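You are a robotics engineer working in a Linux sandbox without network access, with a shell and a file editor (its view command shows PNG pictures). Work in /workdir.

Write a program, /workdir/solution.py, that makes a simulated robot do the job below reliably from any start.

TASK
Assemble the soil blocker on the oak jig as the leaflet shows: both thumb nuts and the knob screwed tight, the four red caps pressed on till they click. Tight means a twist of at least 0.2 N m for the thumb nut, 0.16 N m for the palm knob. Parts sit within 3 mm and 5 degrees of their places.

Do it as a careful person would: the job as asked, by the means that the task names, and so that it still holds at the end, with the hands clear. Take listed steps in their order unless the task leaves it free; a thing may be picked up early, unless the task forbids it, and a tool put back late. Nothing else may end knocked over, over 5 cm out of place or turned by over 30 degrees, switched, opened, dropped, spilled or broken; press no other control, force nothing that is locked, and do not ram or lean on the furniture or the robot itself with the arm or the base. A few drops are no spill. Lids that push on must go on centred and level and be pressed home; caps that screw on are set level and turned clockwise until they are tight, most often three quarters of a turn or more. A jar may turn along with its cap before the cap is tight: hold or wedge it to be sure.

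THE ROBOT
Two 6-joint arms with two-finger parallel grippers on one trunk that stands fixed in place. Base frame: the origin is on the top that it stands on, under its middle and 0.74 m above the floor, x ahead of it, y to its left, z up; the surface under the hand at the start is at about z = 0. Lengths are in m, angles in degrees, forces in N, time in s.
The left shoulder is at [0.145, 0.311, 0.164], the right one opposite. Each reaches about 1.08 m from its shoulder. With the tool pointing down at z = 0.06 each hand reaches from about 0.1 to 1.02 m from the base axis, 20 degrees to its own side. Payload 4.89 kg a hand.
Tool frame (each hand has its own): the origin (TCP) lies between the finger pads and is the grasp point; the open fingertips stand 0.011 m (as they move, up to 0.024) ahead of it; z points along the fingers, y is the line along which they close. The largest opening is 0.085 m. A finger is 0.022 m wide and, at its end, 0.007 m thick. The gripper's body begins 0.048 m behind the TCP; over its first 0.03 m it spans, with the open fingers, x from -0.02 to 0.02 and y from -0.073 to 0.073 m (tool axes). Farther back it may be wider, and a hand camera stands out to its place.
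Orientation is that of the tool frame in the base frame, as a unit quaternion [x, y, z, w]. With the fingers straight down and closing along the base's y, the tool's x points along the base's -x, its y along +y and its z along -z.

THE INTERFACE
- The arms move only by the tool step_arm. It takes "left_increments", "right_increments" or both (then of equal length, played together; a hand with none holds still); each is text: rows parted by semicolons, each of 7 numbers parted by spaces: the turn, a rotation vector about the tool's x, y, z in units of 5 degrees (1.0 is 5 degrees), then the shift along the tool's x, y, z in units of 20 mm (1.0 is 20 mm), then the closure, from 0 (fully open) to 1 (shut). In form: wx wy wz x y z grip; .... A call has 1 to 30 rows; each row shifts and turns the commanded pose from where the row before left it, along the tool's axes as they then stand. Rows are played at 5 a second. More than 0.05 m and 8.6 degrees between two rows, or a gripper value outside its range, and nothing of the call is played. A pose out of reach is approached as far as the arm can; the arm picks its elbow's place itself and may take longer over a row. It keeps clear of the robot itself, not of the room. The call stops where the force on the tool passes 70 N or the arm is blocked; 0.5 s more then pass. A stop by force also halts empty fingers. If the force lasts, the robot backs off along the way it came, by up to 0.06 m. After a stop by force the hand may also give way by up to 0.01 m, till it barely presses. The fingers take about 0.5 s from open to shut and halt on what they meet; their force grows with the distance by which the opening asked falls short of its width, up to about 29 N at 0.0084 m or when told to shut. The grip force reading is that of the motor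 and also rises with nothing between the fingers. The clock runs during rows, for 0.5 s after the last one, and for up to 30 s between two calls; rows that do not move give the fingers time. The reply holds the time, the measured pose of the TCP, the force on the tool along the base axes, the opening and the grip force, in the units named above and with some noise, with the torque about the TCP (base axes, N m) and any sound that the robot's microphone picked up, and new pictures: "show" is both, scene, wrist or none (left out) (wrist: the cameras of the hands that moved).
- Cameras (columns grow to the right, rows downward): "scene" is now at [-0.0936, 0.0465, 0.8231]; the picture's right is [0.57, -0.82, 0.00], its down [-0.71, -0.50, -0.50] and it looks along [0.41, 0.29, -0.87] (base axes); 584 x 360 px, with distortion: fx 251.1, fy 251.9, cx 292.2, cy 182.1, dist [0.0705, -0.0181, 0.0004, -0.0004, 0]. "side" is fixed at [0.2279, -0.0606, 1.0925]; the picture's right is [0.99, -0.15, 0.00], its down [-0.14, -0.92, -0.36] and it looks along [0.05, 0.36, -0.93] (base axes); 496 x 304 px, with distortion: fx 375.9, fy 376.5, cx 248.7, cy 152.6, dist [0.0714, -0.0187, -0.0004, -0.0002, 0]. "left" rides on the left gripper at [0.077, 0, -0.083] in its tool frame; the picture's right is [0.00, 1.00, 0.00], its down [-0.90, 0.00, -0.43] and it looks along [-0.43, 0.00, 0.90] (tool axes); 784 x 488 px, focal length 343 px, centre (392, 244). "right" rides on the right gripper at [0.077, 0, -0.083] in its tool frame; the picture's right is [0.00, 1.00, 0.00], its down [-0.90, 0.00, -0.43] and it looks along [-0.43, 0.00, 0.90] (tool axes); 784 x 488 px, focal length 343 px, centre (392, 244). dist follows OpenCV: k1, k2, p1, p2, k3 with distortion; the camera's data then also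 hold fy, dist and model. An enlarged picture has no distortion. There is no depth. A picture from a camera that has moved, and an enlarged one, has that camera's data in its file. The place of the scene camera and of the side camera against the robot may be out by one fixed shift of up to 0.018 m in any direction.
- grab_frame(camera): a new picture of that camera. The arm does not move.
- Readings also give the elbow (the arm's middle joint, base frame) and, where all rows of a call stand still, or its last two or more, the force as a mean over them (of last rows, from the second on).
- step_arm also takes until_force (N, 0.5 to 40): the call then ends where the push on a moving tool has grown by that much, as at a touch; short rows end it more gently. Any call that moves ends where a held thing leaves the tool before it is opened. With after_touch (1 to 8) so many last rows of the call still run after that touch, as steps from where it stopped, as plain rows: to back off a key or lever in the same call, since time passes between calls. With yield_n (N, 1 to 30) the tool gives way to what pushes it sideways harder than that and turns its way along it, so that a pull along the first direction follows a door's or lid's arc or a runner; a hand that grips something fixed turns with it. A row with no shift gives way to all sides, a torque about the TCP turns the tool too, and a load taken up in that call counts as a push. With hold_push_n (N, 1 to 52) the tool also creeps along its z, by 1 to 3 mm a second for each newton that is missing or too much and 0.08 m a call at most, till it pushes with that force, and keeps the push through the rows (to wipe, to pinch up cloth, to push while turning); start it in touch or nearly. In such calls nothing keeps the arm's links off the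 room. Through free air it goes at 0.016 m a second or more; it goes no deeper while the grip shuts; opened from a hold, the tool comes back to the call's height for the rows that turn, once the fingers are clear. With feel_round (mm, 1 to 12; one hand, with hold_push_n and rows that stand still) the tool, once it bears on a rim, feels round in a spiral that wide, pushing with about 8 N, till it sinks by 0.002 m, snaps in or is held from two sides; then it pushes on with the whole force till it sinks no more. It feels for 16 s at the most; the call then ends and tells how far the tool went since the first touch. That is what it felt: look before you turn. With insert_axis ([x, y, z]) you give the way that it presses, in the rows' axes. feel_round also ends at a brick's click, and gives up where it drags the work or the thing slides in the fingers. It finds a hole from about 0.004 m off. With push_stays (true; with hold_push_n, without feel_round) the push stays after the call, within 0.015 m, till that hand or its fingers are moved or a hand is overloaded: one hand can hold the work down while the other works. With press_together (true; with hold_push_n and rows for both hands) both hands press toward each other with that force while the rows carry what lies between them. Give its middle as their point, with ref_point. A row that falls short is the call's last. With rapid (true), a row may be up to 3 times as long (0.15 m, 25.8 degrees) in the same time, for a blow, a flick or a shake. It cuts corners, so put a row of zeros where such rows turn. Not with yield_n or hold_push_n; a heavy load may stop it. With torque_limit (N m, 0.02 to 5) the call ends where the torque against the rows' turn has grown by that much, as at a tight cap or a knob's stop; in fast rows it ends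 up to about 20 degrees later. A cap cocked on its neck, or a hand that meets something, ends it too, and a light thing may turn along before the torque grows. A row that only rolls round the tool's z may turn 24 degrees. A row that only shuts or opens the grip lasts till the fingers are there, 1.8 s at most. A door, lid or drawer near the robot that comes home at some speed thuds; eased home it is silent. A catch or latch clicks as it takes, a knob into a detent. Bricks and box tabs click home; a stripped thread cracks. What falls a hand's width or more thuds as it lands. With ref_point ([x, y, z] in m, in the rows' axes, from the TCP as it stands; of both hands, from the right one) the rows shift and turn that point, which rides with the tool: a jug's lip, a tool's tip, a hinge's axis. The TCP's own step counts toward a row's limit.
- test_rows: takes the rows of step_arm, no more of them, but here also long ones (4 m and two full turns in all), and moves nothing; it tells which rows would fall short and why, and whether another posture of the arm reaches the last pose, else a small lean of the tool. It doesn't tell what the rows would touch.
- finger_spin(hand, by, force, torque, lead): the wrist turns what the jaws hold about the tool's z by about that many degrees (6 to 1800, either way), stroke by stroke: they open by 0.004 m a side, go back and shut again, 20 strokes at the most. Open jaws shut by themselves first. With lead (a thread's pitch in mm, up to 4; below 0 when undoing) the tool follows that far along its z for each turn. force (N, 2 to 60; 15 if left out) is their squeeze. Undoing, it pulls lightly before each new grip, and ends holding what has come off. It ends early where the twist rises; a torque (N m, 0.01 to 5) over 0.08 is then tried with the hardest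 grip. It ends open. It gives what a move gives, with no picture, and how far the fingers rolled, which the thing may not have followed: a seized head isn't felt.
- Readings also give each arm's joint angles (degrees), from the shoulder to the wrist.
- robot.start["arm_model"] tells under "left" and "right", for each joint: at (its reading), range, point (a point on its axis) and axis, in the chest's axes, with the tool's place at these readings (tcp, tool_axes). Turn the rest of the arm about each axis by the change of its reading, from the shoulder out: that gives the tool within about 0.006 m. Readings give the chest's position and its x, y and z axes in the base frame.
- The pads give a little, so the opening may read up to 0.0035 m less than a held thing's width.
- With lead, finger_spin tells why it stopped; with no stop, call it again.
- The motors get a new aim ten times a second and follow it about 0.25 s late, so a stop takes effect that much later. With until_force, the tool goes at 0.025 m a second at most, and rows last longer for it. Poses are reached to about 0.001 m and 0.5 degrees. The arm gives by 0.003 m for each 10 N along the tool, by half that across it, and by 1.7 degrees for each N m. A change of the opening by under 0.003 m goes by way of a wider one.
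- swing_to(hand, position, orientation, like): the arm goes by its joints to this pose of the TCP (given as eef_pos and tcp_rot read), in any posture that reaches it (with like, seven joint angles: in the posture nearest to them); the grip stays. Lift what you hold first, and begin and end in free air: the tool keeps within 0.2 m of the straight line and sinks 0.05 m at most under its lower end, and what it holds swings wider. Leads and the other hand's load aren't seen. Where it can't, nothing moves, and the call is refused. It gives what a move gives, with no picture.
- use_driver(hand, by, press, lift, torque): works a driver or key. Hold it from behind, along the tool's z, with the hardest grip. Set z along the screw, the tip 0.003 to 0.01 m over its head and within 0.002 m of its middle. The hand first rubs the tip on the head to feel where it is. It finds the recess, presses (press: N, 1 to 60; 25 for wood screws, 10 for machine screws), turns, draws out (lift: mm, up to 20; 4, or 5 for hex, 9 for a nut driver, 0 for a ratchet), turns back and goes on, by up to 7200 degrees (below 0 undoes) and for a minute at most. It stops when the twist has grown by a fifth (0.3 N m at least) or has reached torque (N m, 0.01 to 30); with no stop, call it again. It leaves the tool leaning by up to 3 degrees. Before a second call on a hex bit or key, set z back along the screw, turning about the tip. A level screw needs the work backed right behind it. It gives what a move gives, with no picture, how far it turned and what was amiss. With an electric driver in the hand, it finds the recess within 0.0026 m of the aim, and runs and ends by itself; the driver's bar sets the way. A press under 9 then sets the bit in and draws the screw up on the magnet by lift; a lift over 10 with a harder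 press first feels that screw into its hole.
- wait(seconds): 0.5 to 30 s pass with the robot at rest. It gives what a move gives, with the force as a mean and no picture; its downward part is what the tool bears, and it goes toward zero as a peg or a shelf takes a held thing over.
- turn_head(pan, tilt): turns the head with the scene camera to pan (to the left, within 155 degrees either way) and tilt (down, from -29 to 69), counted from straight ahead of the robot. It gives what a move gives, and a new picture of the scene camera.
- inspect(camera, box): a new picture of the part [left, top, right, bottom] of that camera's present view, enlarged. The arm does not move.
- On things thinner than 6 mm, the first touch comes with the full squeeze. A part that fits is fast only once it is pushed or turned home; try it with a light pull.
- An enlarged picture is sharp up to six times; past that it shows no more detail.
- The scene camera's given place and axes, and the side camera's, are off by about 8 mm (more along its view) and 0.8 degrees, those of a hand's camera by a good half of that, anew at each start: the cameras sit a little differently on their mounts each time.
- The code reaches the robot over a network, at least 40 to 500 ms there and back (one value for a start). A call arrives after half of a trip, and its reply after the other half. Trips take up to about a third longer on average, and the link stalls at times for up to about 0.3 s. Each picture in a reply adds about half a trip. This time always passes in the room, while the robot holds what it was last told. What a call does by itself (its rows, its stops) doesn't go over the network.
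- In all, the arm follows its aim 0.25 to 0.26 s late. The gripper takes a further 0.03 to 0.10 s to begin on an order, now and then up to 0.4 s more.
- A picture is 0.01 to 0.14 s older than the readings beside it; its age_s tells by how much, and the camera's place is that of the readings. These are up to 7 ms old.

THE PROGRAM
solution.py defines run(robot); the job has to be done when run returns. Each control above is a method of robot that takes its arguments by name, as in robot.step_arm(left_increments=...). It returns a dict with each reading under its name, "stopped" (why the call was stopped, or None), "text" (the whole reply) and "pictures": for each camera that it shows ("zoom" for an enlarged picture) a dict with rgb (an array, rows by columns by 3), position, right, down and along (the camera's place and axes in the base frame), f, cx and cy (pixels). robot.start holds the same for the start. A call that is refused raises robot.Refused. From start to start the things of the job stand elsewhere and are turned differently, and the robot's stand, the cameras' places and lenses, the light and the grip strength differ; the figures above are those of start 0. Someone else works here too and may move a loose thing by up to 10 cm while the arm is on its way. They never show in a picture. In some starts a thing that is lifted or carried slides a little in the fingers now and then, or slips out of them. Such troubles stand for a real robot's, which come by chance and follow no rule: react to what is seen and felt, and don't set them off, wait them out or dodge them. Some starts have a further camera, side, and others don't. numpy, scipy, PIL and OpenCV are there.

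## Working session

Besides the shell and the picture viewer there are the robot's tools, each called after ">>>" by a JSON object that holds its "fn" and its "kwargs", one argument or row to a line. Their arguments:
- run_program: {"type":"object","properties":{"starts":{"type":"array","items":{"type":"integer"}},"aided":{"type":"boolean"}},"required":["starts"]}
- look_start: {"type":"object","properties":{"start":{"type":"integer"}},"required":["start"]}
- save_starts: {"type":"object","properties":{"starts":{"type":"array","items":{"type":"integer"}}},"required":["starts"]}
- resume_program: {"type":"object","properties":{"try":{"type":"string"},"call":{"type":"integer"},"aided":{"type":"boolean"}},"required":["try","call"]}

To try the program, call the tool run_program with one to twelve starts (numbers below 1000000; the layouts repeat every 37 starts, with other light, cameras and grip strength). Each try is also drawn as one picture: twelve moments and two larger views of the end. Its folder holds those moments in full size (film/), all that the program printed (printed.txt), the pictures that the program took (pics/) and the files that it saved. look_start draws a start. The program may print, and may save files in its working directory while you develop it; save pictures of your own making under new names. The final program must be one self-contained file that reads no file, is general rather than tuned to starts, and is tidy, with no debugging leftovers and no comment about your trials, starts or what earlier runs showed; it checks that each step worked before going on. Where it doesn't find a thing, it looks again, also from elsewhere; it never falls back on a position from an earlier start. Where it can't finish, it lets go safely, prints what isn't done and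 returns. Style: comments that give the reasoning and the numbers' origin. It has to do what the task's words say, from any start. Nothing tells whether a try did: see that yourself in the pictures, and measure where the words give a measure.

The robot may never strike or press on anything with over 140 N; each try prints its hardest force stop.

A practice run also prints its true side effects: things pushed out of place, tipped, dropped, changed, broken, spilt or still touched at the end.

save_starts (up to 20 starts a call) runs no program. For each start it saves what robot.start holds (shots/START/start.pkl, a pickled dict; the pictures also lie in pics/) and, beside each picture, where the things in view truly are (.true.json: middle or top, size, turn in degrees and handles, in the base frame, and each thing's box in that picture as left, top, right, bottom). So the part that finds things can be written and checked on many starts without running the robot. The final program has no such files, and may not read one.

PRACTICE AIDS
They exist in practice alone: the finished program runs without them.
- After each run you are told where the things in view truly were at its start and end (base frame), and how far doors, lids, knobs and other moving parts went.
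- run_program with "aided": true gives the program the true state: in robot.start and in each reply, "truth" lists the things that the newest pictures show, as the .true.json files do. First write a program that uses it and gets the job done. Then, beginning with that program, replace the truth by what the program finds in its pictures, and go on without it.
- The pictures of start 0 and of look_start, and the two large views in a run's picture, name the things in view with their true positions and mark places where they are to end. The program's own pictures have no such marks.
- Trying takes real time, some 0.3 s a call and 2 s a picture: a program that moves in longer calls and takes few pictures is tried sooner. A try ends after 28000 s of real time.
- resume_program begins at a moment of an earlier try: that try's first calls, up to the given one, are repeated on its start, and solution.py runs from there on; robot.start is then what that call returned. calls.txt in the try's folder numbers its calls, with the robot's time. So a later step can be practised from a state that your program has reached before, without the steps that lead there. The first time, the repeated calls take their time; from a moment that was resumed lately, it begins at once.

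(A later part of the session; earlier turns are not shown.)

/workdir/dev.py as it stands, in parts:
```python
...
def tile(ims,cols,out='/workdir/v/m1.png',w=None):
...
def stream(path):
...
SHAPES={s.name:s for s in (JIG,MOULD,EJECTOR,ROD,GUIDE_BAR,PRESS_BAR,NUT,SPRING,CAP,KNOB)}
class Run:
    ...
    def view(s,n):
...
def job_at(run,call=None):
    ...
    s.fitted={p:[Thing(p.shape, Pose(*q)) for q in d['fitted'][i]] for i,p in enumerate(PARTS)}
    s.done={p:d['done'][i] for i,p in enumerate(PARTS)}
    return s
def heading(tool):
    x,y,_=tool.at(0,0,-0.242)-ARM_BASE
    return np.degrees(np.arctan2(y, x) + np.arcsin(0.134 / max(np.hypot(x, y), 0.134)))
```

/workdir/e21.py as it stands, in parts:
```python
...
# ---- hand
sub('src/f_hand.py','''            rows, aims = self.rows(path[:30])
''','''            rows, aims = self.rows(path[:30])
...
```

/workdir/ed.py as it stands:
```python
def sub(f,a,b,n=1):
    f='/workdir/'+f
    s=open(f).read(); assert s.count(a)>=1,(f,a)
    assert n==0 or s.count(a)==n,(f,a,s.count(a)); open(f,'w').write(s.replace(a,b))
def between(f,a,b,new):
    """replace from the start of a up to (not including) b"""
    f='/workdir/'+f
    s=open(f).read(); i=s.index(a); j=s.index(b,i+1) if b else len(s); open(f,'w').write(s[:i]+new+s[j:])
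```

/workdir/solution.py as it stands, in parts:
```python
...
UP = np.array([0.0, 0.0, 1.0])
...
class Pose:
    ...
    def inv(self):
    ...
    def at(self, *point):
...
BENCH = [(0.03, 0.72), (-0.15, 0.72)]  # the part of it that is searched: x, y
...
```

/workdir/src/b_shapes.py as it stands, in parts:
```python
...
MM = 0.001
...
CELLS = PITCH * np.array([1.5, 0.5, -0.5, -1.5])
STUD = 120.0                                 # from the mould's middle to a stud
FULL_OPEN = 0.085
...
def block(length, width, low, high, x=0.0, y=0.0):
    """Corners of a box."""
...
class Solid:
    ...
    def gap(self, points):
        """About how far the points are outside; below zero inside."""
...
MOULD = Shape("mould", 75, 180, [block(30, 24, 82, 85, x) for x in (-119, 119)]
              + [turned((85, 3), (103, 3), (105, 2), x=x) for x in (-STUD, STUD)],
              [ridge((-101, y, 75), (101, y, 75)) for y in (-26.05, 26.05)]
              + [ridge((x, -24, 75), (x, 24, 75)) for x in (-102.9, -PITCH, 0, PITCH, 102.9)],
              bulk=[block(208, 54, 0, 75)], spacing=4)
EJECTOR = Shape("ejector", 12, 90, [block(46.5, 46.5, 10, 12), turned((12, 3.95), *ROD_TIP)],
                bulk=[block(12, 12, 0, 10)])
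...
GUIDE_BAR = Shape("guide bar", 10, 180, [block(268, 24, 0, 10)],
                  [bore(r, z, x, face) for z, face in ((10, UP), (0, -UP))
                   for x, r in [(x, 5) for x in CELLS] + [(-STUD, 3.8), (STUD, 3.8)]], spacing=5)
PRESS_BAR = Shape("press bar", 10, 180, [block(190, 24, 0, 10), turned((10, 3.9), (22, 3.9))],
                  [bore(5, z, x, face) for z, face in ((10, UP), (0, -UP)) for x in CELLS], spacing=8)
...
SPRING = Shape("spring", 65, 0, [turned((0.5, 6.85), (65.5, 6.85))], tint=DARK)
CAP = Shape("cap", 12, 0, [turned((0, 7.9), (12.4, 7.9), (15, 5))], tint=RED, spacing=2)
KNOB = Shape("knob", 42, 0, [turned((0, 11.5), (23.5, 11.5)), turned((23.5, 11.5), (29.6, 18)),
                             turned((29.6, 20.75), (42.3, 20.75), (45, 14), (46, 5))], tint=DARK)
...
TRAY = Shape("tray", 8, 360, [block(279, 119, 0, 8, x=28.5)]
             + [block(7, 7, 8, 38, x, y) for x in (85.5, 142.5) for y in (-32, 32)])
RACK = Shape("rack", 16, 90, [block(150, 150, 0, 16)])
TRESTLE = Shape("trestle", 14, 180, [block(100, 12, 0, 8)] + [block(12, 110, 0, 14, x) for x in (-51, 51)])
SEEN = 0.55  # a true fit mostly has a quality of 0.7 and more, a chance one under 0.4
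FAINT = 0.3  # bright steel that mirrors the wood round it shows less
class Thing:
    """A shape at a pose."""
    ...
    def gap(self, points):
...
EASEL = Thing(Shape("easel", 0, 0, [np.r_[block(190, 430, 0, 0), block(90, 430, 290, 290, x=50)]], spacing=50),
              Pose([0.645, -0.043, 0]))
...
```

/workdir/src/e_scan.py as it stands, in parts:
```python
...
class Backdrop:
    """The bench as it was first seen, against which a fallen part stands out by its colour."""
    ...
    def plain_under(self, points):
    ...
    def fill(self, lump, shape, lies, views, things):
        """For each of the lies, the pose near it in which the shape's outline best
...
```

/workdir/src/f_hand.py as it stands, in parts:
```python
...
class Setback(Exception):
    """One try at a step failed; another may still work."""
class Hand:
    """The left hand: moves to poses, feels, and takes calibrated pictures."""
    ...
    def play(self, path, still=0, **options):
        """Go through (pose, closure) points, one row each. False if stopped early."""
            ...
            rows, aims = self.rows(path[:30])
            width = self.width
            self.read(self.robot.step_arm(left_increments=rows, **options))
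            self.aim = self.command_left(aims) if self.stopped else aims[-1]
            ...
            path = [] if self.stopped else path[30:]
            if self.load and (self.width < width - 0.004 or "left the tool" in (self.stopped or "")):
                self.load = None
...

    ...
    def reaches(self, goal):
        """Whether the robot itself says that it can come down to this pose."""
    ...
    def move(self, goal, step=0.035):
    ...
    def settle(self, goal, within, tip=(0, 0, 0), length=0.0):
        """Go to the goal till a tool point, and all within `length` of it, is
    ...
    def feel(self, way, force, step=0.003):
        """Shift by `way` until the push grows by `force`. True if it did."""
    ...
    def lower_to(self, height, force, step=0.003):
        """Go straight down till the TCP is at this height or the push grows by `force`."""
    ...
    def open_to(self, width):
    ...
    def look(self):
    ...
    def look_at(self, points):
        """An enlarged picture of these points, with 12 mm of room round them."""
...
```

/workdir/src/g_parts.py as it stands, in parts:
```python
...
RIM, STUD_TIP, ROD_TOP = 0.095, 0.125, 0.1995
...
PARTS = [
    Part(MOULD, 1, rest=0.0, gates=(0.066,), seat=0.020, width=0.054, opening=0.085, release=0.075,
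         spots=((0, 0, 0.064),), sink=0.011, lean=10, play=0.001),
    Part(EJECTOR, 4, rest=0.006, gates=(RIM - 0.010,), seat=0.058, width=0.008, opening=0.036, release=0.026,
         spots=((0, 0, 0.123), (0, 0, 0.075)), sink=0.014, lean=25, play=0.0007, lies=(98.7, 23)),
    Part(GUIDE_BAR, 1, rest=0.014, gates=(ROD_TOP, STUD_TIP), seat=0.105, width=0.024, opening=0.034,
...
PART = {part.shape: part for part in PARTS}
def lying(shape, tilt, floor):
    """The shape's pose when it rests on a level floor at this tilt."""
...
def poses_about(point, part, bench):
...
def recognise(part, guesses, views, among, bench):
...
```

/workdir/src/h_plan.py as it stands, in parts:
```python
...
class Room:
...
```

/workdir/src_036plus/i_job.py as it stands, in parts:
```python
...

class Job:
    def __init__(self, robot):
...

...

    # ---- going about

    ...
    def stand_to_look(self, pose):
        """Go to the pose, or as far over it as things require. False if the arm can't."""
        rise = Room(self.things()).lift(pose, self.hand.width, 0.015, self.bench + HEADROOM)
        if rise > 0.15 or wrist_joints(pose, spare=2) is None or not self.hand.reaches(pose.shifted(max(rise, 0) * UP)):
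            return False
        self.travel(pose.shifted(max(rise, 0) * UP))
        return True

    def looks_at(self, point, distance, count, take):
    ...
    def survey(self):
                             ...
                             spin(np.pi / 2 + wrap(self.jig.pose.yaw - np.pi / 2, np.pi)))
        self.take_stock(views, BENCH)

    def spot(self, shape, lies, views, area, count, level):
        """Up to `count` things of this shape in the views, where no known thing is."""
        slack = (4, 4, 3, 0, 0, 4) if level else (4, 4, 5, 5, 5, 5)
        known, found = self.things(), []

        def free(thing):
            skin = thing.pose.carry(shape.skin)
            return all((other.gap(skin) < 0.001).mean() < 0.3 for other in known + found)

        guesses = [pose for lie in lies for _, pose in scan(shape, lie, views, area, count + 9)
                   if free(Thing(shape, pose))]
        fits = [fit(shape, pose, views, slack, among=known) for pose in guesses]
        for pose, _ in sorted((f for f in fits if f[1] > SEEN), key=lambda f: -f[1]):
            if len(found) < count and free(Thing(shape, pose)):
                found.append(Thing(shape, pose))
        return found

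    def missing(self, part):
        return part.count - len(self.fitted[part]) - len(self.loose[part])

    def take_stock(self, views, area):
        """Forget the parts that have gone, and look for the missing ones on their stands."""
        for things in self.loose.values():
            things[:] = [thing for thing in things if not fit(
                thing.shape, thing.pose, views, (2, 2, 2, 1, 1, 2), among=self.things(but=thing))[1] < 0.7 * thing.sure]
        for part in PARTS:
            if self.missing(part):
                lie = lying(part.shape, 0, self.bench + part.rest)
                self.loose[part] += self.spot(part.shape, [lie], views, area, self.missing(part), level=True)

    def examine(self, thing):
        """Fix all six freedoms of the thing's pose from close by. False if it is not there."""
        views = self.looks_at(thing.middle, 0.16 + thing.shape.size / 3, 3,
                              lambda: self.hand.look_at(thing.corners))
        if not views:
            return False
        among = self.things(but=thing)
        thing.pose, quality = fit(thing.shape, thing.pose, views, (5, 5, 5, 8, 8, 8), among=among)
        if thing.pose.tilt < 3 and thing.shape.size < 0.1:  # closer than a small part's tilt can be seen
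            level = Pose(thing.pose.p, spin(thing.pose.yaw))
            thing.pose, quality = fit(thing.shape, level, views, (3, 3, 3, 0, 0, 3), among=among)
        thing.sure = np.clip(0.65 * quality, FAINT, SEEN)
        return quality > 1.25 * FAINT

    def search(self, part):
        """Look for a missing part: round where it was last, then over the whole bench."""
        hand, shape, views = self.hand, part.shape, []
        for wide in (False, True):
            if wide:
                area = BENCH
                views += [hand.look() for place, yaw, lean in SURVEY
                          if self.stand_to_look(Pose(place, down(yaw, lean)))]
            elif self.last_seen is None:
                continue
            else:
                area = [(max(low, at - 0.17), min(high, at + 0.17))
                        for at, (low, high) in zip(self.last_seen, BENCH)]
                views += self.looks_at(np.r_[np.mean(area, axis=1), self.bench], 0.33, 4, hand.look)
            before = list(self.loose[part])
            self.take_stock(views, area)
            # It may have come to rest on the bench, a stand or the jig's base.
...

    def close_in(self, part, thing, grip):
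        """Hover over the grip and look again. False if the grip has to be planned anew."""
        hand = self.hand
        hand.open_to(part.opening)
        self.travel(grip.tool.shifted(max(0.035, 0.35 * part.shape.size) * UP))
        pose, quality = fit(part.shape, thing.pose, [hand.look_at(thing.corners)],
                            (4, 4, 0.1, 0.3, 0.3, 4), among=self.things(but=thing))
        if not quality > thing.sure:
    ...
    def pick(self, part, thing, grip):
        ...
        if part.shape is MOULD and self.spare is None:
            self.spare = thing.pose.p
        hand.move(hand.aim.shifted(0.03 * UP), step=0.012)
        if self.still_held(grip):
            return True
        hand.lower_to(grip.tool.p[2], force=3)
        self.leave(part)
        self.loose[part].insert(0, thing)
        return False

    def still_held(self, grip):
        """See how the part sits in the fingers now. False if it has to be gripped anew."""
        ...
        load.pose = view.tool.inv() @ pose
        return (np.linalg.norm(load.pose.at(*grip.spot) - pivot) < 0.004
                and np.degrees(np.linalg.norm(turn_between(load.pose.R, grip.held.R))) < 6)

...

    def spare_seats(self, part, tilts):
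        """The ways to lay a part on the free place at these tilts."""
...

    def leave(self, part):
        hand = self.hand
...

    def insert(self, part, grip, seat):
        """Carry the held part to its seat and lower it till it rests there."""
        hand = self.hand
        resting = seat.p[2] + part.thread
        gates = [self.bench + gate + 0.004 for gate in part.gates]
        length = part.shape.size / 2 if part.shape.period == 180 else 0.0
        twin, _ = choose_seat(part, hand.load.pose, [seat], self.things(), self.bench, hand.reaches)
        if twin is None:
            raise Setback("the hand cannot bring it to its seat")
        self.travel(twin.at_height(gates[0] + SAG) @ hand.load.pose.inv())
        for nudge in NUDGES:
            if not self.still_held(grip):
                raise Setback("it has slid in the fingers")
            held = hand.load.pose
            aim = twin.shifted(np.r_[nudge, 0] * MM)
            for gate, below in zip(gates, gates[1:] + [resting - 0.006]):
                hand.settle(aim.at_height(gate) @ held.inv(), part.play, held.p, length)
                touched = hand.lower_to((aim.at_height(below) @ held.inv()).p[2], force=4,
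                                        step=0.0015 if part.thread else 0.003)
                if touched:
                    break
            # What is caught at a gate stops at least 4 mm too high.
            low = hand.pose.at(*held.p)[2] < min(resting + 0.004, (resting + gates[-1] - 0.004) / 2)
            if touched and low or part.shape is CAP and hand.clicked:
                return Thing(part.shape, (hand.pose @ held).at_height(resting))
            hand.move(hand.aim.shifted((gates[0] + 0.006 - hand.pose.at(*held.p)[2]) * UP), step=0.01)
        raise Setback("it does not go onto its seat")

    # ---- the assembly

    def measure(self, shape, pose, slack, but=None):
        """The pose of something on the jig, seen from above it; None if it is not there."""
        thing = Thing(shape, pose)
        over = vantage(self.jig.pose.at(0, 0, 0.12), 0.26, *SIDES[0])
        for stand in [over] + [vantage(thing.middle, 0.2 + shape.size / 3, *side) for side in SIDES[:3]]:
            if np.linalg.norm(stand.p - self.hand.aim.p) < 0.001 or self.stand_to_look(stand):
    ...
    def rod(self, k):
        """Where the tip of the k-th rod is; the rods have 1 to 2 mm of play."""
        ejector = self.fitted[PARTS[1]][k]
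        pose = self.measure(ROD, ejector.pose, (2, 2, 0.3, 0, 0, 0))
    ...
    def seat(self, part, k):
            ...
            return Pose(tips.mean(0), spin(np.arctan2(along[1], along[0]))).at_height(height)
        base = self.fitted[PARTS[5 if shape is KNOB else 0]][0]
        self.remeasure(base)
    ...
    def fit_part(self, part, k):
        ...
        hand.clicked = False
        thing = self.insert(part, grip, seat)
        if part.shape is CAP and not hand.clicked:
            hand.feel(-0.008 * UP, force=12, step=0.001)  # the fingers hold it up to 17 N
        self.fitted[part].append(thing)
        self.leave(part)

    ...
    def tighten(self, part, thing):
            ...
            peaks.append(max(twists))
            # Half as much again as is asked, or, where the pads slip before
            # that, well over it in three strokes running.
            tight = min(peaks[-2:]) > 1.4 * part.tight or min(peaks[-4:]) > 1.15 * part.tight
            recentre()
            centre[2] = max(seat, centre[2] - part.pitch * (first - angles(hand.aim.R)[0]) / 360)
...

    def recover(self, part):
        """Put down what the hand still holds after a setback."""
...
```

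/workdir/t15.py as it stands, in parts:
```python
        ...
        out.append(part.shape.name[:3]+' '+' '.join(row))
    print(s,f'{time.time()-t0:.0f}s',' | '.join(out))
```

```bash
cd /workdir; cat > e22.py <<'EOF'
from ed import *
sub('src/f_hand.py','self.width < width - 0.004 or','self.width < least or')
sub('src/f_hand.py','''            width = self.width
''','''            least = max(self.width - 0.004, 0.003)  # without the part, the pads may still meet a rod
''')
F='src/i_job.py'
between(F,'class Job:','    # ---- going about','''class Stuck(Exception):
    """Trying again would not help."""


class Job:
    def __init__(self, robot):
        self.robot, self.hand = robot, Hand(robot)
        self.bench, self.jig, self.backdrop = 0.0, None, None
        self.stands = []
        self.loose = {part: [] for part in PARTS}
        self.fitted = {part: [] for part in PARTS}
        self.done = {part: 0 for part in PARTS}
        self.spare = None      # where the mould stood: a free place on the bench
        self.last_seen = None  # where a part was when it went missing
        self.failed = []       # grips that did not work on the present part

    def things(self, but=None):
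        known = itertools.chain([EASEL, self.jig], *self.fitted.values(), *self.loose.values())
        return [thing for thing in known if thing and thing is not but]

    def obstacles(self, but=None):
        return self.things(but) + self.stands

''')
sub(F,'''        rise = Room(self.things()).lift(pose, self.hand.width, 0.015, self.bench + HEADROOM)
        if rise > 0.15 or wrist_joints(pose, spare=2) is None or not self.hand.reaches(pose.shifted(max(rise, 0) * UP)):
            return False
        self.travel(pose.shifted(max(rise, 0) * UP))
        return True
''','''        rise = max(Room(self.things()).lift(pose, self.hand.width, 0.015, self.bench + HEADROOM), 0)
        if rise > 0.15 or wrist_joints(pose, spare=2) is None or not self.hand.reaches(pose.shifted(rise * UP)):
            return False
        self.travel(pose.shifted(rise * UP))
        return True
''')
sub(F,'''        self.take_stock(views, BENCH)

''','''        self.take_stock(views, BENCH)
        self.backdrop = Backdrop(views, self.things(), self.bench)
        self.place_stands()

    def place_stands(self):
        """The stands look like the bench, but the parts on them tell where they are."""
        middle = {shape: np.mean([thing.pose.p for thing in self.loose[part]], axis=0)
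                  for shape, part in PART.items() if not self.missing(part)}
        places = []
        if CAP in middle and SPRING in middle:
            along = middle[SPRING] - middle[CAP]
            places.append((TRAY, middle[CAP], np.arctan2(along[1], along[0])))
        if EJECTOR in middle:
            places.append((RACK, middle[EJECTOR], self.loose[PART[EJECTOR]][0].pose.yaw))
        if GUIDE_BAR in middle and PRESS_BAR in middle:
            places.append((TRESTLE, (middle[GUIDE_BAR] + middle[PRESS_BAR]) / 2,
                           self.loose[PART[GUIDE_BAR]][0].pose.yaw))
        self.stands = [Thing(shape, Pose(p, spin(yaw)).at_height(self.bench)) for shape, p, yaw in places]

''')
sub(F,'''            skin = thing.pose.carry(shape.skin)
            return all((other.gap(skin) < 0.001).mean() < 0.3 for other in known + found)
''','''            return all((other.gap(thing.skin) < 0.001).mean() < 0.3 for other in known + found)
''')
between(F,'    def take_stock(','    def close_in(','''    def take_stock(self, views, area):
        """Forget the parts that have gone from the area, and look for missing ones on their stands."""
        def gone(thing):
            inside = all(low < at < high for at, (low, high) in zip(thing.middle, area))
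            return inside and fit(thing.shape, thing.pose, views, (2, 2, 2, 1, 1, 2),
                                  among=self.things(but=thing))[1] < 0.7 * thing.sure

        for things in self.loose.values():
            things[:] = [thing for thing in things if not gone(thing)]
        for part in PARTS:
            if self.missing(part):
                lie = lying(part.shape, 0, self.bench + part.rest)
                self.loose[part] += self.spot(part.shape, [lie], views, area, self.missing(part), level=True)

    def examine(self, part, thing, lump=None, earlier=()):
        """Fix all six freedoms of a thing from close by, and make it the next to be
        taken. False if it is not there. With a lump, its pose is not known yet."""
        shape, hand, loose = part.shape, self.hand, self.loose[part]
        loose[:] = [thing] + [other for other in loose if other is not thing]
        frame = thing.corners if lump is None else lump.mean(0) + shape.size * block(1.5, 1.5, -0.7, 0.7)
        views = self.looks_at(thing.middle, 0.16 + shape.size / 3, 3, lambda: hand.look_at(frame))
        guesses, among = [thing.pose], self.things(but=thing)
        if lump is not None:
            guesses += poses_about(lump.mean(0), part, self.bench)
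            if shape.size > 0.06:
                lies = [lying(shape, tilt, 0) for tilt in (0, *part.lies)]
                guesses += self.backdrop.fill(lump, shape, lies, [*earlier, *views], among)
        thing.pose, quality = recognise(part, guesses, views, among, self.bench) if views else (None, 0)
        thing.sure = np.clip(0.65 * quality, FAINT, SEEN)
        if quality < 1.25 * FAINT:
            loose.remove(thing)
        return thing in loose

    def find(self, part, views, area):
        """Whether one more such part is found in these views of the area."""
        shape, before = part.shape, list(self.loose[part])
        self.take_stock(views, area)
        if any(self.examine(part, thing) for thing in list(self.loose[part]) if thing not in before):
            return True
        # The views carve out a lump about twice as large as the part.
        volume = 2 * sum(piece.hull.volume for piece in shape.solids) / VOXEL ** 3
        lumps = sorted(self.backdrop.lumps(views, self.things()), key=lambda lump: abs(np.log(len(lump) / volume)))
        for lump in lumps[:3]:
            # Till more is known, the hand keeps clear of it as if it stood upright.
            upright = Pose([*lump.mean(0)[:2], max(lump[:, 2].min() - 0.01, self.bench)])
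            if self.examine(part, Thing(shape, upright), lump, views):
                return True
        # What lies on or before the blocker stands out from no plain wood; its edges may show it.
        floors = [0, 0.008, 0.015, 0.02]
        if area is not BENCH and self.jig.gap(self.last_seen[None] * [1, 1, 0])[0] < 0.08:
            floors += [RIM if self.fitted[PART[MOULD]] else 0.066]
            floors += [PART[bar].seat + 0.01 for bar in (GUIDE_BAR, PRESS_BAR) if self.fitted[PART[bar]]]
        lies = [lying(shape, tilt, self.bench + floor) for tilt in (0, *part.lies) for floor in floors]
        return any(self.examine(part, thing) for thing in self.spot(shape, lies, views, area, 3, level=False))

    def search(self, part):
        """Look for a missing part: round where it was last, then over the whole bench."""
        hand, views = self.hand, []
        if self.last_seen is not None:
            area = [(max(low, at - 0.17), min(high, at + 0.17)) for at, (low, high) in zip(self.last_seen, BENCH)]
            views += self.looks_at(np.r_[np.mean(area, axis=1), self.bench], 0.33, 4, hand.look)
            found, self.last_seen = views and self.find(part, views, area), None
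            if found:
                return
        for turn in (0, -40):  # the second round looks behind what hid it in the first
            views = views[:4] + [hand.look() for place, yaw, lean in SURVEY
                                 if self.stand_to_look(Pose(place, down(yaw + turn, lean)))]
            if self.find(part, views, BENCH) or self.loose[part]:
                return
        raise Stuck(f"a {part.shape.name} is nowhere to be seen")

    # ---- taking hold

    def goals(self, part, thing, seat):
        """Lists of poses that a thing could go to next, best first: its seat, or the
        spare place, upright or lying so that the next grip gets it further."""
        onward = [seat]
        yield onward
        for tilt in (0, *part.lies[:1]):
            there = [Thing(part.shape, pose) for pose in self.spare_seats(part, tilt, thing)]
            poses = [laid.pose for laid in there if choose_grip(
                part, laid, onward, self.obstacles(but=thing) + [laid], self.bench, self.hand.reaches)]
            yield poses
            onward = onward + poses

    def take(self, part, seat):
        """Pick up a loose part so that it can go to the seat."""
        for _ in range(6):
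            if not self.loose[part] or self.last_seen is not None:
                self.search(part)
            thing = self.loose[part][0]
            for seats in self.goals(part, thing, seat):
                grip = seats and choose_grip(part, thing, seats, self.obstacles(), self.bench,
                                             self.hand.reaches, self.failed)
                if grip:
                    break
            else:
                self.lose(part, thing)
                raise Setback("it lies where the hand cannot take it")
            if self.close_in(part, thing, grip) and self.pick(part, thing, grip):
                if seat in seats:
                    return grip
                self.set_down(part, seats)
        raise Setback("it could not be brought into the hand")

''')
sub(F,'''        hand.open_to(part.opening)
        self.travel(grip.tool''','''        hand.open_to(grip.opening)
        self.travel(grip.tool''')
sub(F,'''            hand.open_to(part.opening)
            hand.move(hand.aim.shifted(0.04 * UP), step=0.015)
            self.lose(part, thing)
''','''            hand.open_to(grip.opening)
            hand.move(hand.aim.shifted(0.04 * UP), step=0.015)
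            self.failed.append(grip)
            self.lose(part, thing)
''')
sub(F,'self.spare = thing.pose.p\n','self.spare = Pose(thing.pose.p, spin(thing.pose.yaw)).at_height(0)\n')
sub(F,'''        if self.still_held(grip):
            return True
        hand.lower_to(grip.tool.p[2], force=3)
        self.leave(part)
        self.loose[part].insert(0, thing)
        return False

    def still_held(self, grip):''','''        if self.still_held(part, grip):
            return True
        hand.lower_to(grip.tool.p[2], force=3)
        self.failed.append(grip)
        self.put_by(part, thing)
        return False

    def still_held(self, part, grip):''')
sub(F,'''grip.spot) - pivot) < 0.004
''','''grip.spot) - pivot) < max(0.004, 0.9 * part.sink)
''')
sub(F,'if not self.still_held(grip):','if not self.still_held(part, grip):')
between(F,'    def spare_seats(','    def leave(','''    def spare_seats(self, part, tilt, but=None):
        """The ways to lay a part at this tilt on or by the spare place, clear of all else."""
        if self.spare is None:
            return []
        lie = lying(part.shape, tilt, self.bench)
        lie = lie.shifted(-lie.at(*part.shape.middle) * [1, 1, 0])
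        obstacles, seats = self.obstacles(but), []
        for yaw in np.radians(np.arange(0, 360 if tilt else part.shape.period or 1, 45)):
            for shift in itertools.product((0, 0.07, -0.07), (0, 0.03, -0.03), (0,)):
                pose = self.spare @ Pose(shift, spin(yaw)) @ lie
                skin = pose.carry(part.shape.skin)
                beyond = skin[(abs(self.spare.inv().carry(skin)[:, :2]) > (0.14, 0.035)).any(1)]
                if self.backdrop.plain_under(beyond) and all(other.gap(skin).min() > 0.006 for other in obstacles):
                    seats.append(pose)
                    break
        return seats

    def set_down(self, part, seats):
        """Put the held part on the bench by touch and let go of it there."""
        hand = self.hand
        load = hand.load
        seat, _ = choose_seat(part, load.pose, seats, self.obstacles(), self.bench, hand.reaches)
        if seat is None:  # as it hangs, in line with the spare place
            hanging = hand.aim @ load.pose
            turn = wrap(self.spare.yaw - hanging.yaw, np.pi) * (part.shape.period == 180)
            seat = Pose(self.spare.p, spin(turn) @ hanging.R) @ Pose(-part.shape.middle)
            seat = seat.shifted((self.bench - seat.carry(load.shape.corners)[:, 2].min()) * UP)
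        tool = seat @ load.pose.inv()
        self.travel(tool.shifted(HEADROOM * UP))
        hand.lower_to(tool.p[2] - 0.005, force=3)
        self.put_by(part, Thing(part.shape, hand.pose @ load.pose))

    def put_by(self, part, thing):
        """Let go of a thing on the bench, and see how it has come to rest."""
        middle = thing.middle
        self.leave(part)
        if not self.examine(part, thing):
            self.last_seen = middle

''')
between(F,'    def insert(','    # ---- the assembly','''    def insert(self, part, grip, seat):
        """Carry the held part to its seat and lower it till it rests there."""
        hand = self.hand
        resting = seat.p[2] + part.thread
        gates = [self.bench + gate + 0.004 for gate in part.gates]
        twin, _ = choose_seat(part, hand.load.pose, [seat], self.things(), self.bench, hand.reaches)
        if twin is None:
            raise Setback("the hand cannot bring it to its seat")
        self.travel(twin.at_height(gates[0] + SAG) @ hand.load.pose.inv())
        for nudge in NUDGES:
            if not self.still_held(part, grip):
                raise Setback("it has slid in the fingers")
            held = hand.load.pose
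            try:
                if self.thread_on(part, twin.shifted(np.r_[nudge, 0] * MM), gates, resting):
                    return Thing(part.shape, (hand.pose @ held).at_height(resting))
            except Dropped:  # from here it may well fall onto its seat, which is checked next
                return Thing(part.shape, twin.at_height(resting))
            hand.move(hand.aim.shifted((gates[0] + 0.006 - hand.pose.at(*held.p)[2]) * UP), step=0.01)
        raise Setback("it does not go onto its seat")

    def thread_on(self, part, aim, gates, resting):
        """Lower the held part past the gates. False if it is caught on the way."""
        hand, held = self.hand, self.hand.load.pose
        length = part.shape.size / 2 if part.shape.period == 180 else 0.0
        for gate, below in zip(gates, gates[1:] + [resting - 0.006]):
            hand.settle(aim.at_height(gate) @ held.inv(), part.play, held.p, length)
            if hand.lower_to((aim.at_height(below) @ held.inv()).p[2], force=4,
                             step=0.0015 if part.thread else 0.003):
                # What is caught at a gate stops at least 4 mm too high.
                return (hand.pose.at(*held.p)[2] < min(resting + 0.004, (resting + gates[-1] - 0.004) / 2)
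                        or part.shape is CAP and hand.clicked)
        return part.shape is CAP and hand.clicked

''')
sub(F,'self.fitted[PARTS[1]][k]','self.fitted[PART[EJECTOR]][k]')
sub(F,'self.fitted[PARTS[5 if shape is KNOB else 0]][0]','self.fitted[PART[PRESS_BAR if shape is KNOB else MOULD]][0]')
sub(F,'''        thing = self.insert(part, grip, seat)
        if part.shape is CAP and not hand.clicked:
            hand.feel(-0.008 * UP, force=12, step=0.001)  # the fingers hold it up to 17 N
        self.fitted[part].append(thing)
''','''        self.fitted[part].append(self.insert(part, grip, seat))
        if part.shape is CAP and hand.load and not hand.clicked:
            hand.feel(-0.008 * UP, force=12, step=0.001)  # the fingers hold it up to 17 N
''')
sub(F,'''            # Half as much again as is asked, or, where the pads slip before
            # that, well over it in three strokes running.
            tight = min(peaks[-2:]) > 1.4 * part.tight or min(peaks[-4:]) > 1.15 * part.tight
''','''            # A reading errs by 0.02 N m. Where the pads slip at little over what
            # is asked, it takes more strokes to be sure of having passed it.
            tight = any(sum(peak > share * part.tight for peak in peaks) >= count
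                        for count, share in ((2, 1.35), (4, 1.2), (8, 1.1)))
''')
between(F,'    def recover(',None,'''    def attempt(self, part, k):
        """One try at a step; after a setback the hand is left empty and clear."""
        hand = self.hand
        try:
            try:
                self.step(part, k)
                return True
            except Setback as setback:
                print(f"{part.shape.name} {k + 1}: {setback}")
                if hand.load:
                    self.set_down(part, self.spare_seats(part, 0))
        except Dropped:
            print(f"{part.shape.name} {k + 1}: it slipped from the fingers")
            if len(self.fitted[part]) == k:
                self.last_seen = hand.pose.p
            self.leave(part)
        return False

    def assemble(self):
        self.survey()
        for part in PARTS:
            for k in range(self.done[part], part.count):
                self.failed = []
                if not any(self.attempt(part, k) for _ in range(8)):
                    raise Stuck(f"eight tries at {part.shape.name} {k + 1} have failed")
                self.done[part] += 1

    def stand_clear(self):
        """Lower whatever is still held till it rests on something, let go and rise."""
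        hand = self.hand
        if hand.load:
            load, hand.load = hand.load, None
            hand.feel((self.bench - 0.005 - hand.pose.carry(load.corners)[:, 2].min()) * UP, force=3)
        hand.open_to(min(hand.width + 0.01, FULL_OPEN))
        hand.play([(pose, hand.closure) for pose in line(hand.aim, hand.aim.at_height(0.34), step=0.015)])


def run(robot):
    job = Job(robot)
    try:
        job.assemble()
    except (Stuck, Setback, robot.Refused) as reason:
        print(f"stopped: {reason}")
    finally:
        job.stand_clear()
        for part in PARTS:
            if job.done[part] < part.count:
                print(f"not done: {part.count - job.done[part]} x {part.shape.name}")
''')
EOF
python e22.py; python -c "import dev"
```

```text
(no output)
```

```bash
cd /workdir; cat > e23.py <<'EOF'
from ed import *
F='src/i_job.py'
sub(F,'''            else:
                self.lose(part, thing)
                raise Setback("it lies where''','''            else:  # taking the others first may make room, and a new look may help
                self.loose[part].append(self.loose[part].pop(0))
                if len(self.loose[part]) == 1:
                    self.lose(part, thing)
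                raise Setback("it lies where''')
sub('dev.py','''    s.done={p:d['done'][i] for i,p in enumerate(PARTS)}
''','''    s.done={p:d['done'][i] for i,p in enumerate(PARTS)}
    s.stands=[]; s.failed=[]
    if isinstance(s.spare,tuple): s.spare=Pose(*s.spare)
    if call!=S[0]['calls']:
        j0=job_at(run,S[0]['calls']); s.stands=j0.stands
    else: s.place_stands()
''')
EOF
python e23.py; grep -n "search\|take_stock" runs/036_start1/log.txt | cut -c1-160; cat > t36.py <<'EOF'
from dev import *
def test(run,call,ns):
    R=Run(run); S=stream(R.dir+'/states.pkl'); j0=job_at(run,S[0]['calls']); j=job_at(run,call)
    B=Backdrop([R.view(n) for n in range(9)],j0.things(),j.bench)
    W=[R.view(n) for n in ns]; L=B.lumps(W,j.things()); print(run,len(L))
    for l in L: print('  ',len(l),l.mean(0)*1000,np.ptp(l,axis=0)*1000)
    ims=[]
    for v in W[:2]:
        s=cv2.GaussianBlur(v.levels[0],(0,0),0.8)@NOT_WOOD.T-B.wood
        im=v.rgb.copy()
        for k,c in enumerate([(0,255,255),(0,0,255),(255,0,255),(0,255,0)]): im[(s.argmax(-1)==k)&(s.max(-1)>1)]=c
        ims.append(im)
    return ims
S=stream(glob.glob('/workdir/runs/036_start1')[0]+'/states.pkl'); print([s['calls'] for s in S])
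EOF
python t36.py
```

```text
1:[    37 c19] take_stock 
269:[  2047 c1142] search cap
270:[  2070 c1154] take_stock 
[19, 47, 68, 90, 113, 138, 177, 615, 910, 939, 971, 1005, 1034, 1065, 1095, 1128, 1198, 1228]
```

```bash
cd /workdir; cat >> t36.py <<'EOF'
ims=test('036_start1',1128,range(90,94))+test('036_start5',251,range(63,71))+test('035_start8',1586,range(137,149))
tile(ims,2)
EOF
python t36.py
```

```text
[19, 47, 68, 90, 113, 138, 177, 615, 910, 939, 971, 1005, 1034, 1065, 1095, 1128, 1198, 1228]
036_start1 2
   206 [177.29 179.87  15.98] [18. 15. 33.]
   51 [469.18 302.82  14.47] [21.  6. 21.]
036_start5 1
   592 [417.23 319.53  23.64] [135.  57.  60.]
035_start8 0
```

View /workdir/v/m1.png

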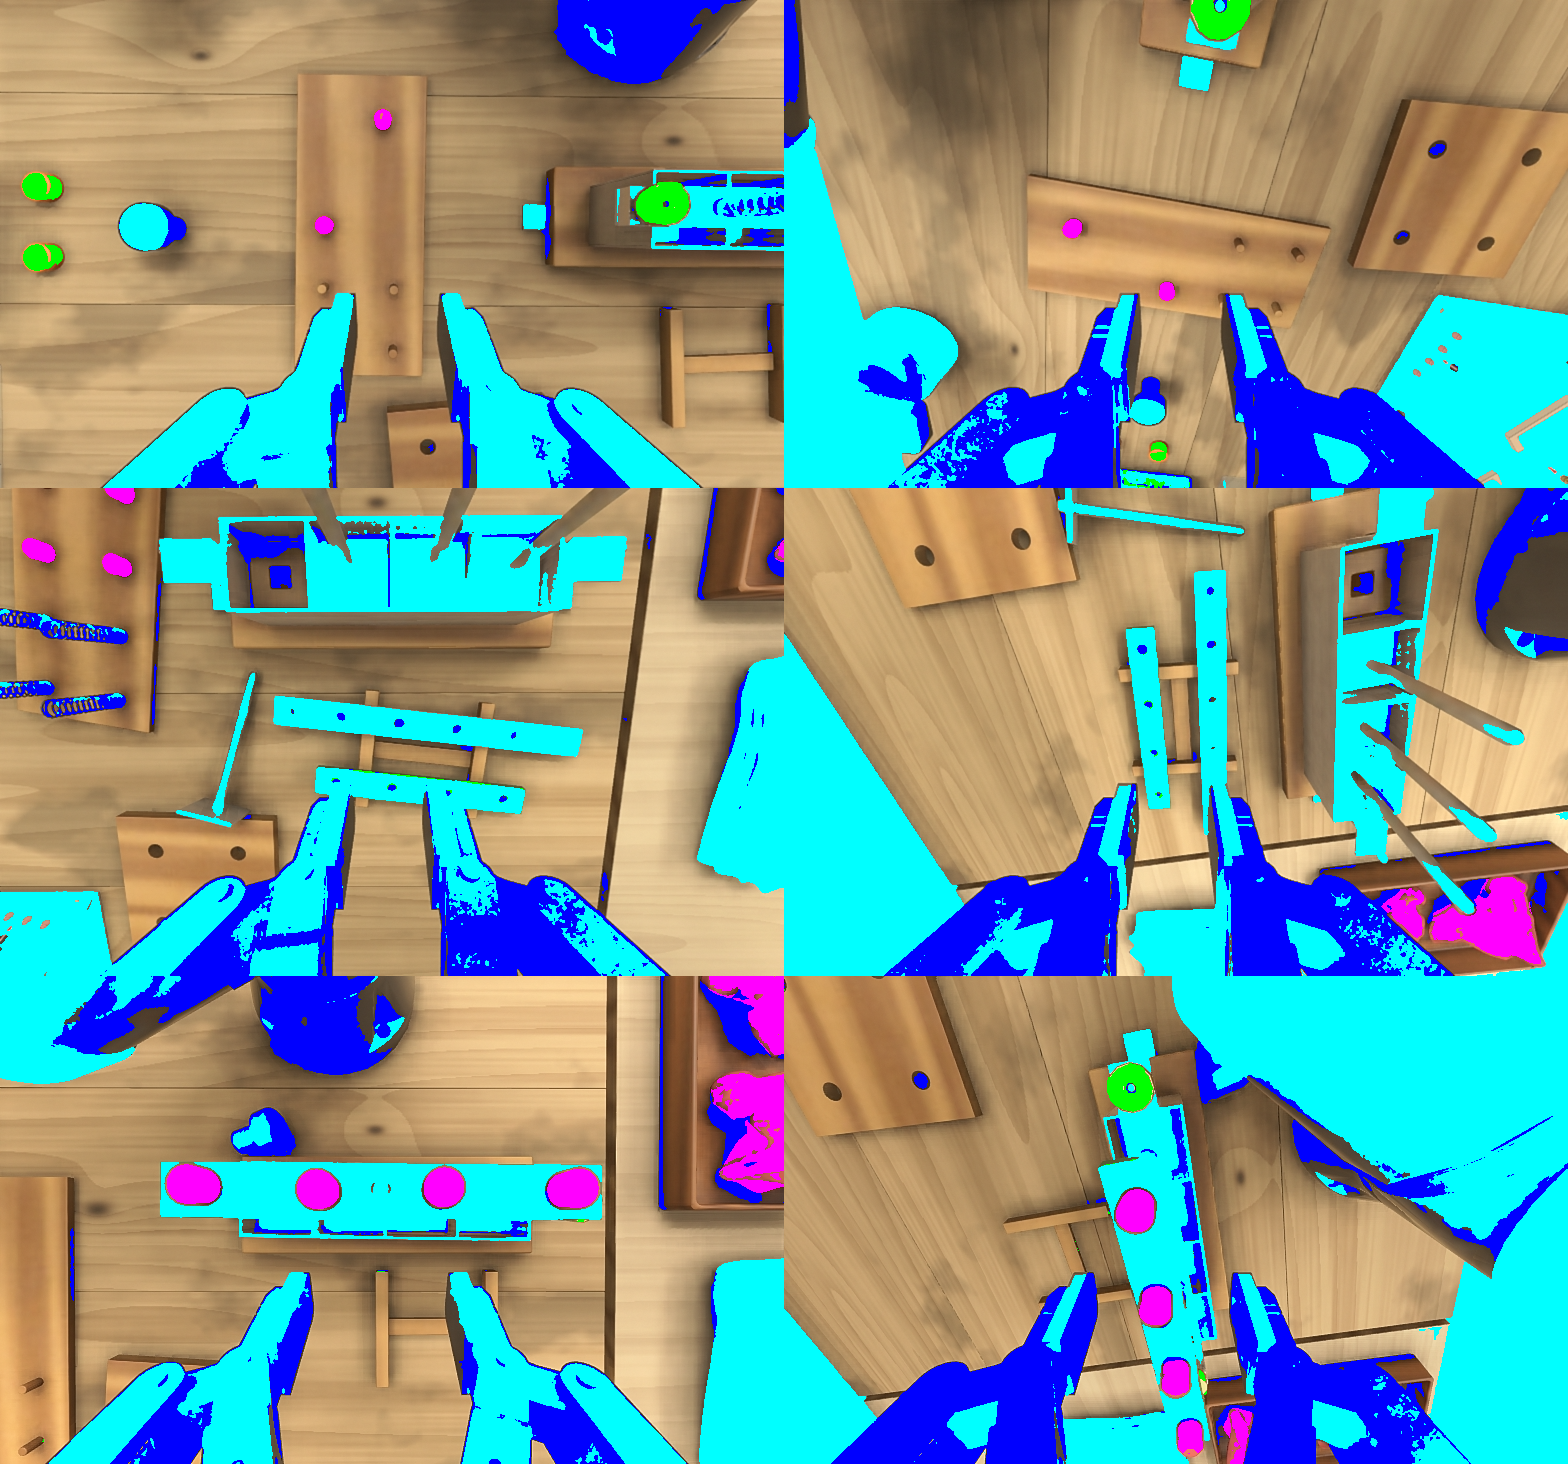

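```bash
cd /workdir; cat > t37.py <<'EOF'
from dev import *
run=sys.argv[1]; names=sys.argv[2].split(','); N=int(sys.argv[3])
R=Run(run); S=stream(R.dir+'/states.pkl'); j0=job_at(run,S[0]['calls'])
B=Backdrop([R.view(n) for n in range(9)],j0.things(),j0.bench); m=j0.loose[PARTS[0]][0].pose
rng=np.random.default_rng(1)
for name in names:
    part=PART[SHAPES[name.replace('_',' ')]]; i=PARTS.index(part)
    for n in range(N):
        k=rng.integers(part.count)
        st=[s for s in S if s['done'][i]==k and (i==0 or s['done'][i-1]==PARTS[i-1].count)][0]
        j=job_at(run,st['calls']); j.backdrop=B; j.spare=Pose(m.p,spin(m.yaw)).at_height(0)
        src=j.loose[part].pop(0)
        xs={4:CELLS,2:[STUD,-STUD],1:[0]}[part.count]; seat=j.jig.pose@Pose([xs[k]*MM,0,part.seat])
        while True:
            tilt=rng.choice([part.lies[0]]*2+list(part.lies[1:])+([0] if part.shape is not EJECTOR else []))
            t=rng.uniform(); c=src.pose.p*t+seat.p*(1-t)+rng.normal(size=3)*0.04
            lie=lying(part.shape,tilt,j.bench); th=Thing(part.shape,Pose(c*[1,1,0],spin(rng.uniform(0,7)))@lie.shifted(-lie.at(*part.shape.middle)*[1,1,0]))
            hit=[o for o in j.obstacles() if o.gap(th.skin).min()<0]
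            if len(hit)==1 and hit[0].shape in (TRAY,RACK) and hit[0].gap(th.skin*[1,1,0]+[0,0,0.004]).max()<0:
                th.pose=th.pose.shifted(hit[0].shape.level*UP+0.0002*UP); hit=[o for o in j.obstacles() if o.gap(th.skin).min()<0]
            if not hit: break
        gap=min((o.gap(th.skin).min(),o.shape.name) for o in j.obstacles())
        j.loose[part].insert(0,th); t0=time.time(); g=None
        for level,seats in enumerate(j.goals(part,th,seat)):
            g=seats and choose_grip(part,th,seats,j.obstacles(),j.bench,j.hand.reaches)
            if g: break
        print(name,k,f'tilt {tilt} at {(th.middle*1000).round()} dir {np.degrees(np.arctan2(th.pose.R[1,2],th.pose.R[0,2])):.0f} gap {gap[0]*1000:.0f} {gap[1]}:',
              f'L{level} {angles(g.tool.R).round()} {g.kind} open {g.opening:.3f} n{len(seats)}' if g else 'NONE',f'{time.time()-t0:.0f}s',flush=True)
EOF
(timeout 550 python t37.py 036_start1 ejector,thumb_nut 10 > v/a.txt 2>&1 &) ; timeout 550 python t37.py 036_start2 spring,cap,knob 8; cat v/a.txt
```

```text
spring 1 tilt 90 at [256.  30.   7.] dir 21 gap 28 knob: L0 [-159.    0.  -30.] (0, 60, 0, 0.014) open 0.030 n1 3s
spring 2 tilt 90 at [326. 269.   7.] dir -138 gap 26 tray: L0 [ 42.   0. -45.] (0, 45, 0, 0.014) open 0.030 n1 2s
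spring 1 tilt 90 at [323. 153.  16.] dir 114 gap 0 tray: L0 [114.  30. -45.] (0, 45, 0, -0.00286) open 0.019 n1 16s
spring 2 tilt 0 at [295. 267.  33.] dir 0 gap 38 tray: L0 [-0.  0. 25.] (0, 25, 0, 0.014) open 0.030 n1 4s
spring 2 tilt 0 at [299. 265.  33.] dir 0 gap 38 tray: L0 [-0.  0. 25.] (0, 25, 0, 0.014) open 0.030 n1 4s
spring 0 tilt 0 at [374. 203.  33.] dir 0 gap 4 tray: L0 [-0.  0. 30.] (0, 30, 0, 0.014) open 0.030 n1 2s
spring 3 tilt 0 at [319. 340.  33.] dir 0 gap 5 jig: L0 [-0.  0. 25.] (0, 25, 0, 0.014) open 0.030 n1 2s
spring 3 tilt 90 at [282. 147.  16.] dir 175 gap 0 cap: L0 [ -5.   0. -45.] (1, 45, 0, 0.014) open 0.030 n1 2s
cap 1 tilt 90 at [194. 171.  17.] dir -119 gap 0 tray: L0 [ 61. -30. -45.] (1, 45, 0, -0.003) open 0.021 n1 10s
cap 1 tilt 180 at [303. 311.   8.] dir 63 gap 15 jig: NONE 70s
cap 0 tilt 90 at [176. 316.   9.] dir -46 gap 33 jig: L0 [134.   0. -45.] (1, 45, 0, 0.0045) open 0.030 n1 5s
cap 3 tilt 90 at [218. 322.   9.] dir -60 gap 2 jig: L0 [120.   0. -45.] (1, 45, 0, -0.003) open 0.021 n1 9s
cap 0 tilt 0 at [259. 262.   8.] dir 0 gap 21 tray: L0 [-0.  0. 35.] (0, 35, 0, 0.0045) open 0.030 n1 4s
cap 2 tilt 90 at [216. 286.   9.] dir 67 gap 29 tray: L0 [-113.   15.    0.] (1, 90, 0, 0.0045) open 0.021 n1 8s
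cap 3 tilt 0 at [238. 157.  16.] dir 0 gap 0 tray: L0 [-0.  0. 25.] (0, 25, 0, 0.0045) open 0.030 n1 3s
cap 0 tilt 180 at [251. 275.   8.] dir 63 gap 31 tray: NONE 62s
knob 0 tilt 180 at [195. 495.  24.] dir -150 gap 1 jig: L2 [ 30.   0. -45.] (0, 135, 0, -0.003) open 0.046 n8 21s
knob 0 tilt 71 at [305. 266.  19.] dir 32 gap 23 tray: L0 [-148.    0.  -46.] (0, 25, 0, 0.009) open 0.060 n1 1s
knob 0 tilt 71 at [292. 292.  19.] dir 163 gap 17 jig: L0 [-22.  14.   5.] (0, 75, 0, 0.009) open 0.060 n1 2s
knob 0 tilt 0 at [261. 269.  24.] dir 0 gap 20 tray: L0 [-15.   0.  25.] (0, 25, 0, 0.009) open 0.060 n1 1s
knob 0 tilt 0 at [195. 450.  24.] dir 0 gap 8 jig: L0 [-150.   -0.   35.] (0, 35, 0, 0.009) open 0.060 n1 4s
knob 0 tilt 71 at [322. 245.  19.] dir 25 gap 10 tray: L0 [-155.    0.  -46.] (0, 25, 0, 0.009) open 0.060 n1 1s
knob 0 tilt 180 at [224. 193.  32.] dir -179 gap 0 tray: L2 [  1.   0. -45.] (0, 135, 0, 0.009) open 0.060 n8 15s
knob 0 tilt 180 at [204. 169.  32.] dir -131 gap 0 tray: L2 [  9.   0. -45.] (0, 135, 0, 0.009) open 0.060 n8 14s
ejector 1 tilt 98.7 at [351. 293.  15.] dir -113 gap 9 guide bar: L0 [ 67.   0. -39.] (1, 60, 0, 0.014) open 0.036 n1 1s
ejector 0 tilt 23.0 at [357. 345.  68.] dir -4 gap 3 jig: L0 [-4.  0. 53.] (0, 30, 0, 0.014) open 0.036 n1 1s
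ejector 2 tilt 98.7 at [421. 381.  15.] dir 47 gap 2 press bar: L0 [-133.    0.  -24.] (1, 75, 0, 0.014) open 0.036 n1 2s
ejector 3 tilt 23.0 at [521. 270.  84.] dir 79 gap 0 rack: L0 [79.  0. 48.] (0, 25, 0, 0.014) open 0.036 n1 1s
ejector 1 tilt 98.7 at [426. 360.  15.] dir -135 gap 4 press bar: L0 [ 45.   0. -39.] (0, 60, 0, 0.014) open 0.036 n1 1s
ejector 0 tilt 98.7 at [392. 304.  15.] dir 82 gap 9 guide bar: L0 [-98.   0. -39.] (1, 60, 0, 0.014) open 0.036 n1 1s
ejector 0 tilt 23.0 at [515. 367.  68.] dir -53 gap 14 rack: L0 [127.   0.   7.] (0, 30, 0, 0.014) open 0.036 n1 1s
ejector 3 tilt 23.0 at [323. 335.  68.] dir 110 gap 6 jig: L0 [-70.   0.   2.] (0, 25, 0, 0.014) open 0.036 n1 1s
ejector 1 tilt 98.7 at [380. 319.  15.] dir 65 gap 8 guide bar: L0 [-115.    0.  -39.] (1, 60, 0, 0.014) open 0.036 n1 1s
ejector 3 tilt 98.7 at [363. 319.  15.] dir -179 gap 2 rack: L0 [  1.   0. -24.] (1, 75, 0, 0.014) open 0.036 n1 1s
/workdir/src/h_plan.py:159: UserWarning: Gimbal lock detected. Setting third angle to zero since it is not possible to uniquely determine all angles.
  cost = (awkwardness(turn @ axes) + 0.5 * abs(lean - part.lean) + 15 * rank + 10 * bool(skew)
thumb_nut 1 tilt 90 at [207. 271.  13.] dir 73 gap 42 tray: L0 [ 73.  -0. -45.] (0, 45, 0, 0.005) open 0.040 n1 6s
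thumb_nut 0 tilt 90 at [171. 156.  22.] dir -3 gap 0 tray: L0 [ -3.  15. -45.] (1, 45, 0, 0.005) open 0.040 n1 11s
thumb_nut 1 tilt 90 at [188. 344.  13.] dir -22 gap 19 jig: L0 [-22.  -0. -45.] (0, 45, 0, 0.005) open 0.040 n1 4s
thumb_nut 1 tilt 90 at [307. 303.  13.] dir -159 gap 16 jig: L0 [ 21.  15. -45.] (0, 45, 0, 0.005) open 0.040 n1 6s
thumb_nut 0 tilt 90 at [204. 355.  13.] dir -27 gap 3 jig: L0 [-27.  15. -45.] (1, 45, 0, 0.005) open 0.040 n1 5s
thumb_nut 0 tilt 90 at [153. 258.  13.] dir -35 gap 24 tray: L0 [-35.  -0. -45.] (1, 45, 0, 0.005) open 0.040 n1 3s
thumb_nut 1 tilt 0 at [230. 250.   8.] dir 0 gap 18 tray: L0 [-45.   0.  45.] (0, 45, 0, 0.005) open 0.040 n1 3s
thumb_nut 1 tilt 0 at [215. 317.   8.] dir 0 gap 4 jig: L0 [-105.    0.   45.] (0, 45, 0, 0.005) open 0.040 n1 3s
thumb_nut 0 tilt 90 at [260. 264.  13.] dir -160 gap 31 tray: L0 [ 20.   0. -45.] (1, 45, 0, 0.005) open 0.040 n1 4s
thumb_nut 1 tilt 0 at [236. 298.   8.] dir 0 gap 23 jig: L0 [-60.   0.  45.] (0, 45, 0, 0.005) open 0.040 n1 3s/workdir/src/h_plan.py:159: UserWarning: Gimbal lock detected. Setting third angle to zero since it is not possible to uniquely determine all angles.
  cost = (awkwardness(turn @ axes) + 0.5 * abs(lean - part.lean) + 15 * rank + 10 * bool(skew)
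/workdir/src/h_plan.py:138: UserWarning: Gimbal lock detected. Setting third angle to zero since it is not possible to uniquely determine all angles.
  options = [(awkwardness(twin.R @ held.R.T, most_lean=95), twin)
```

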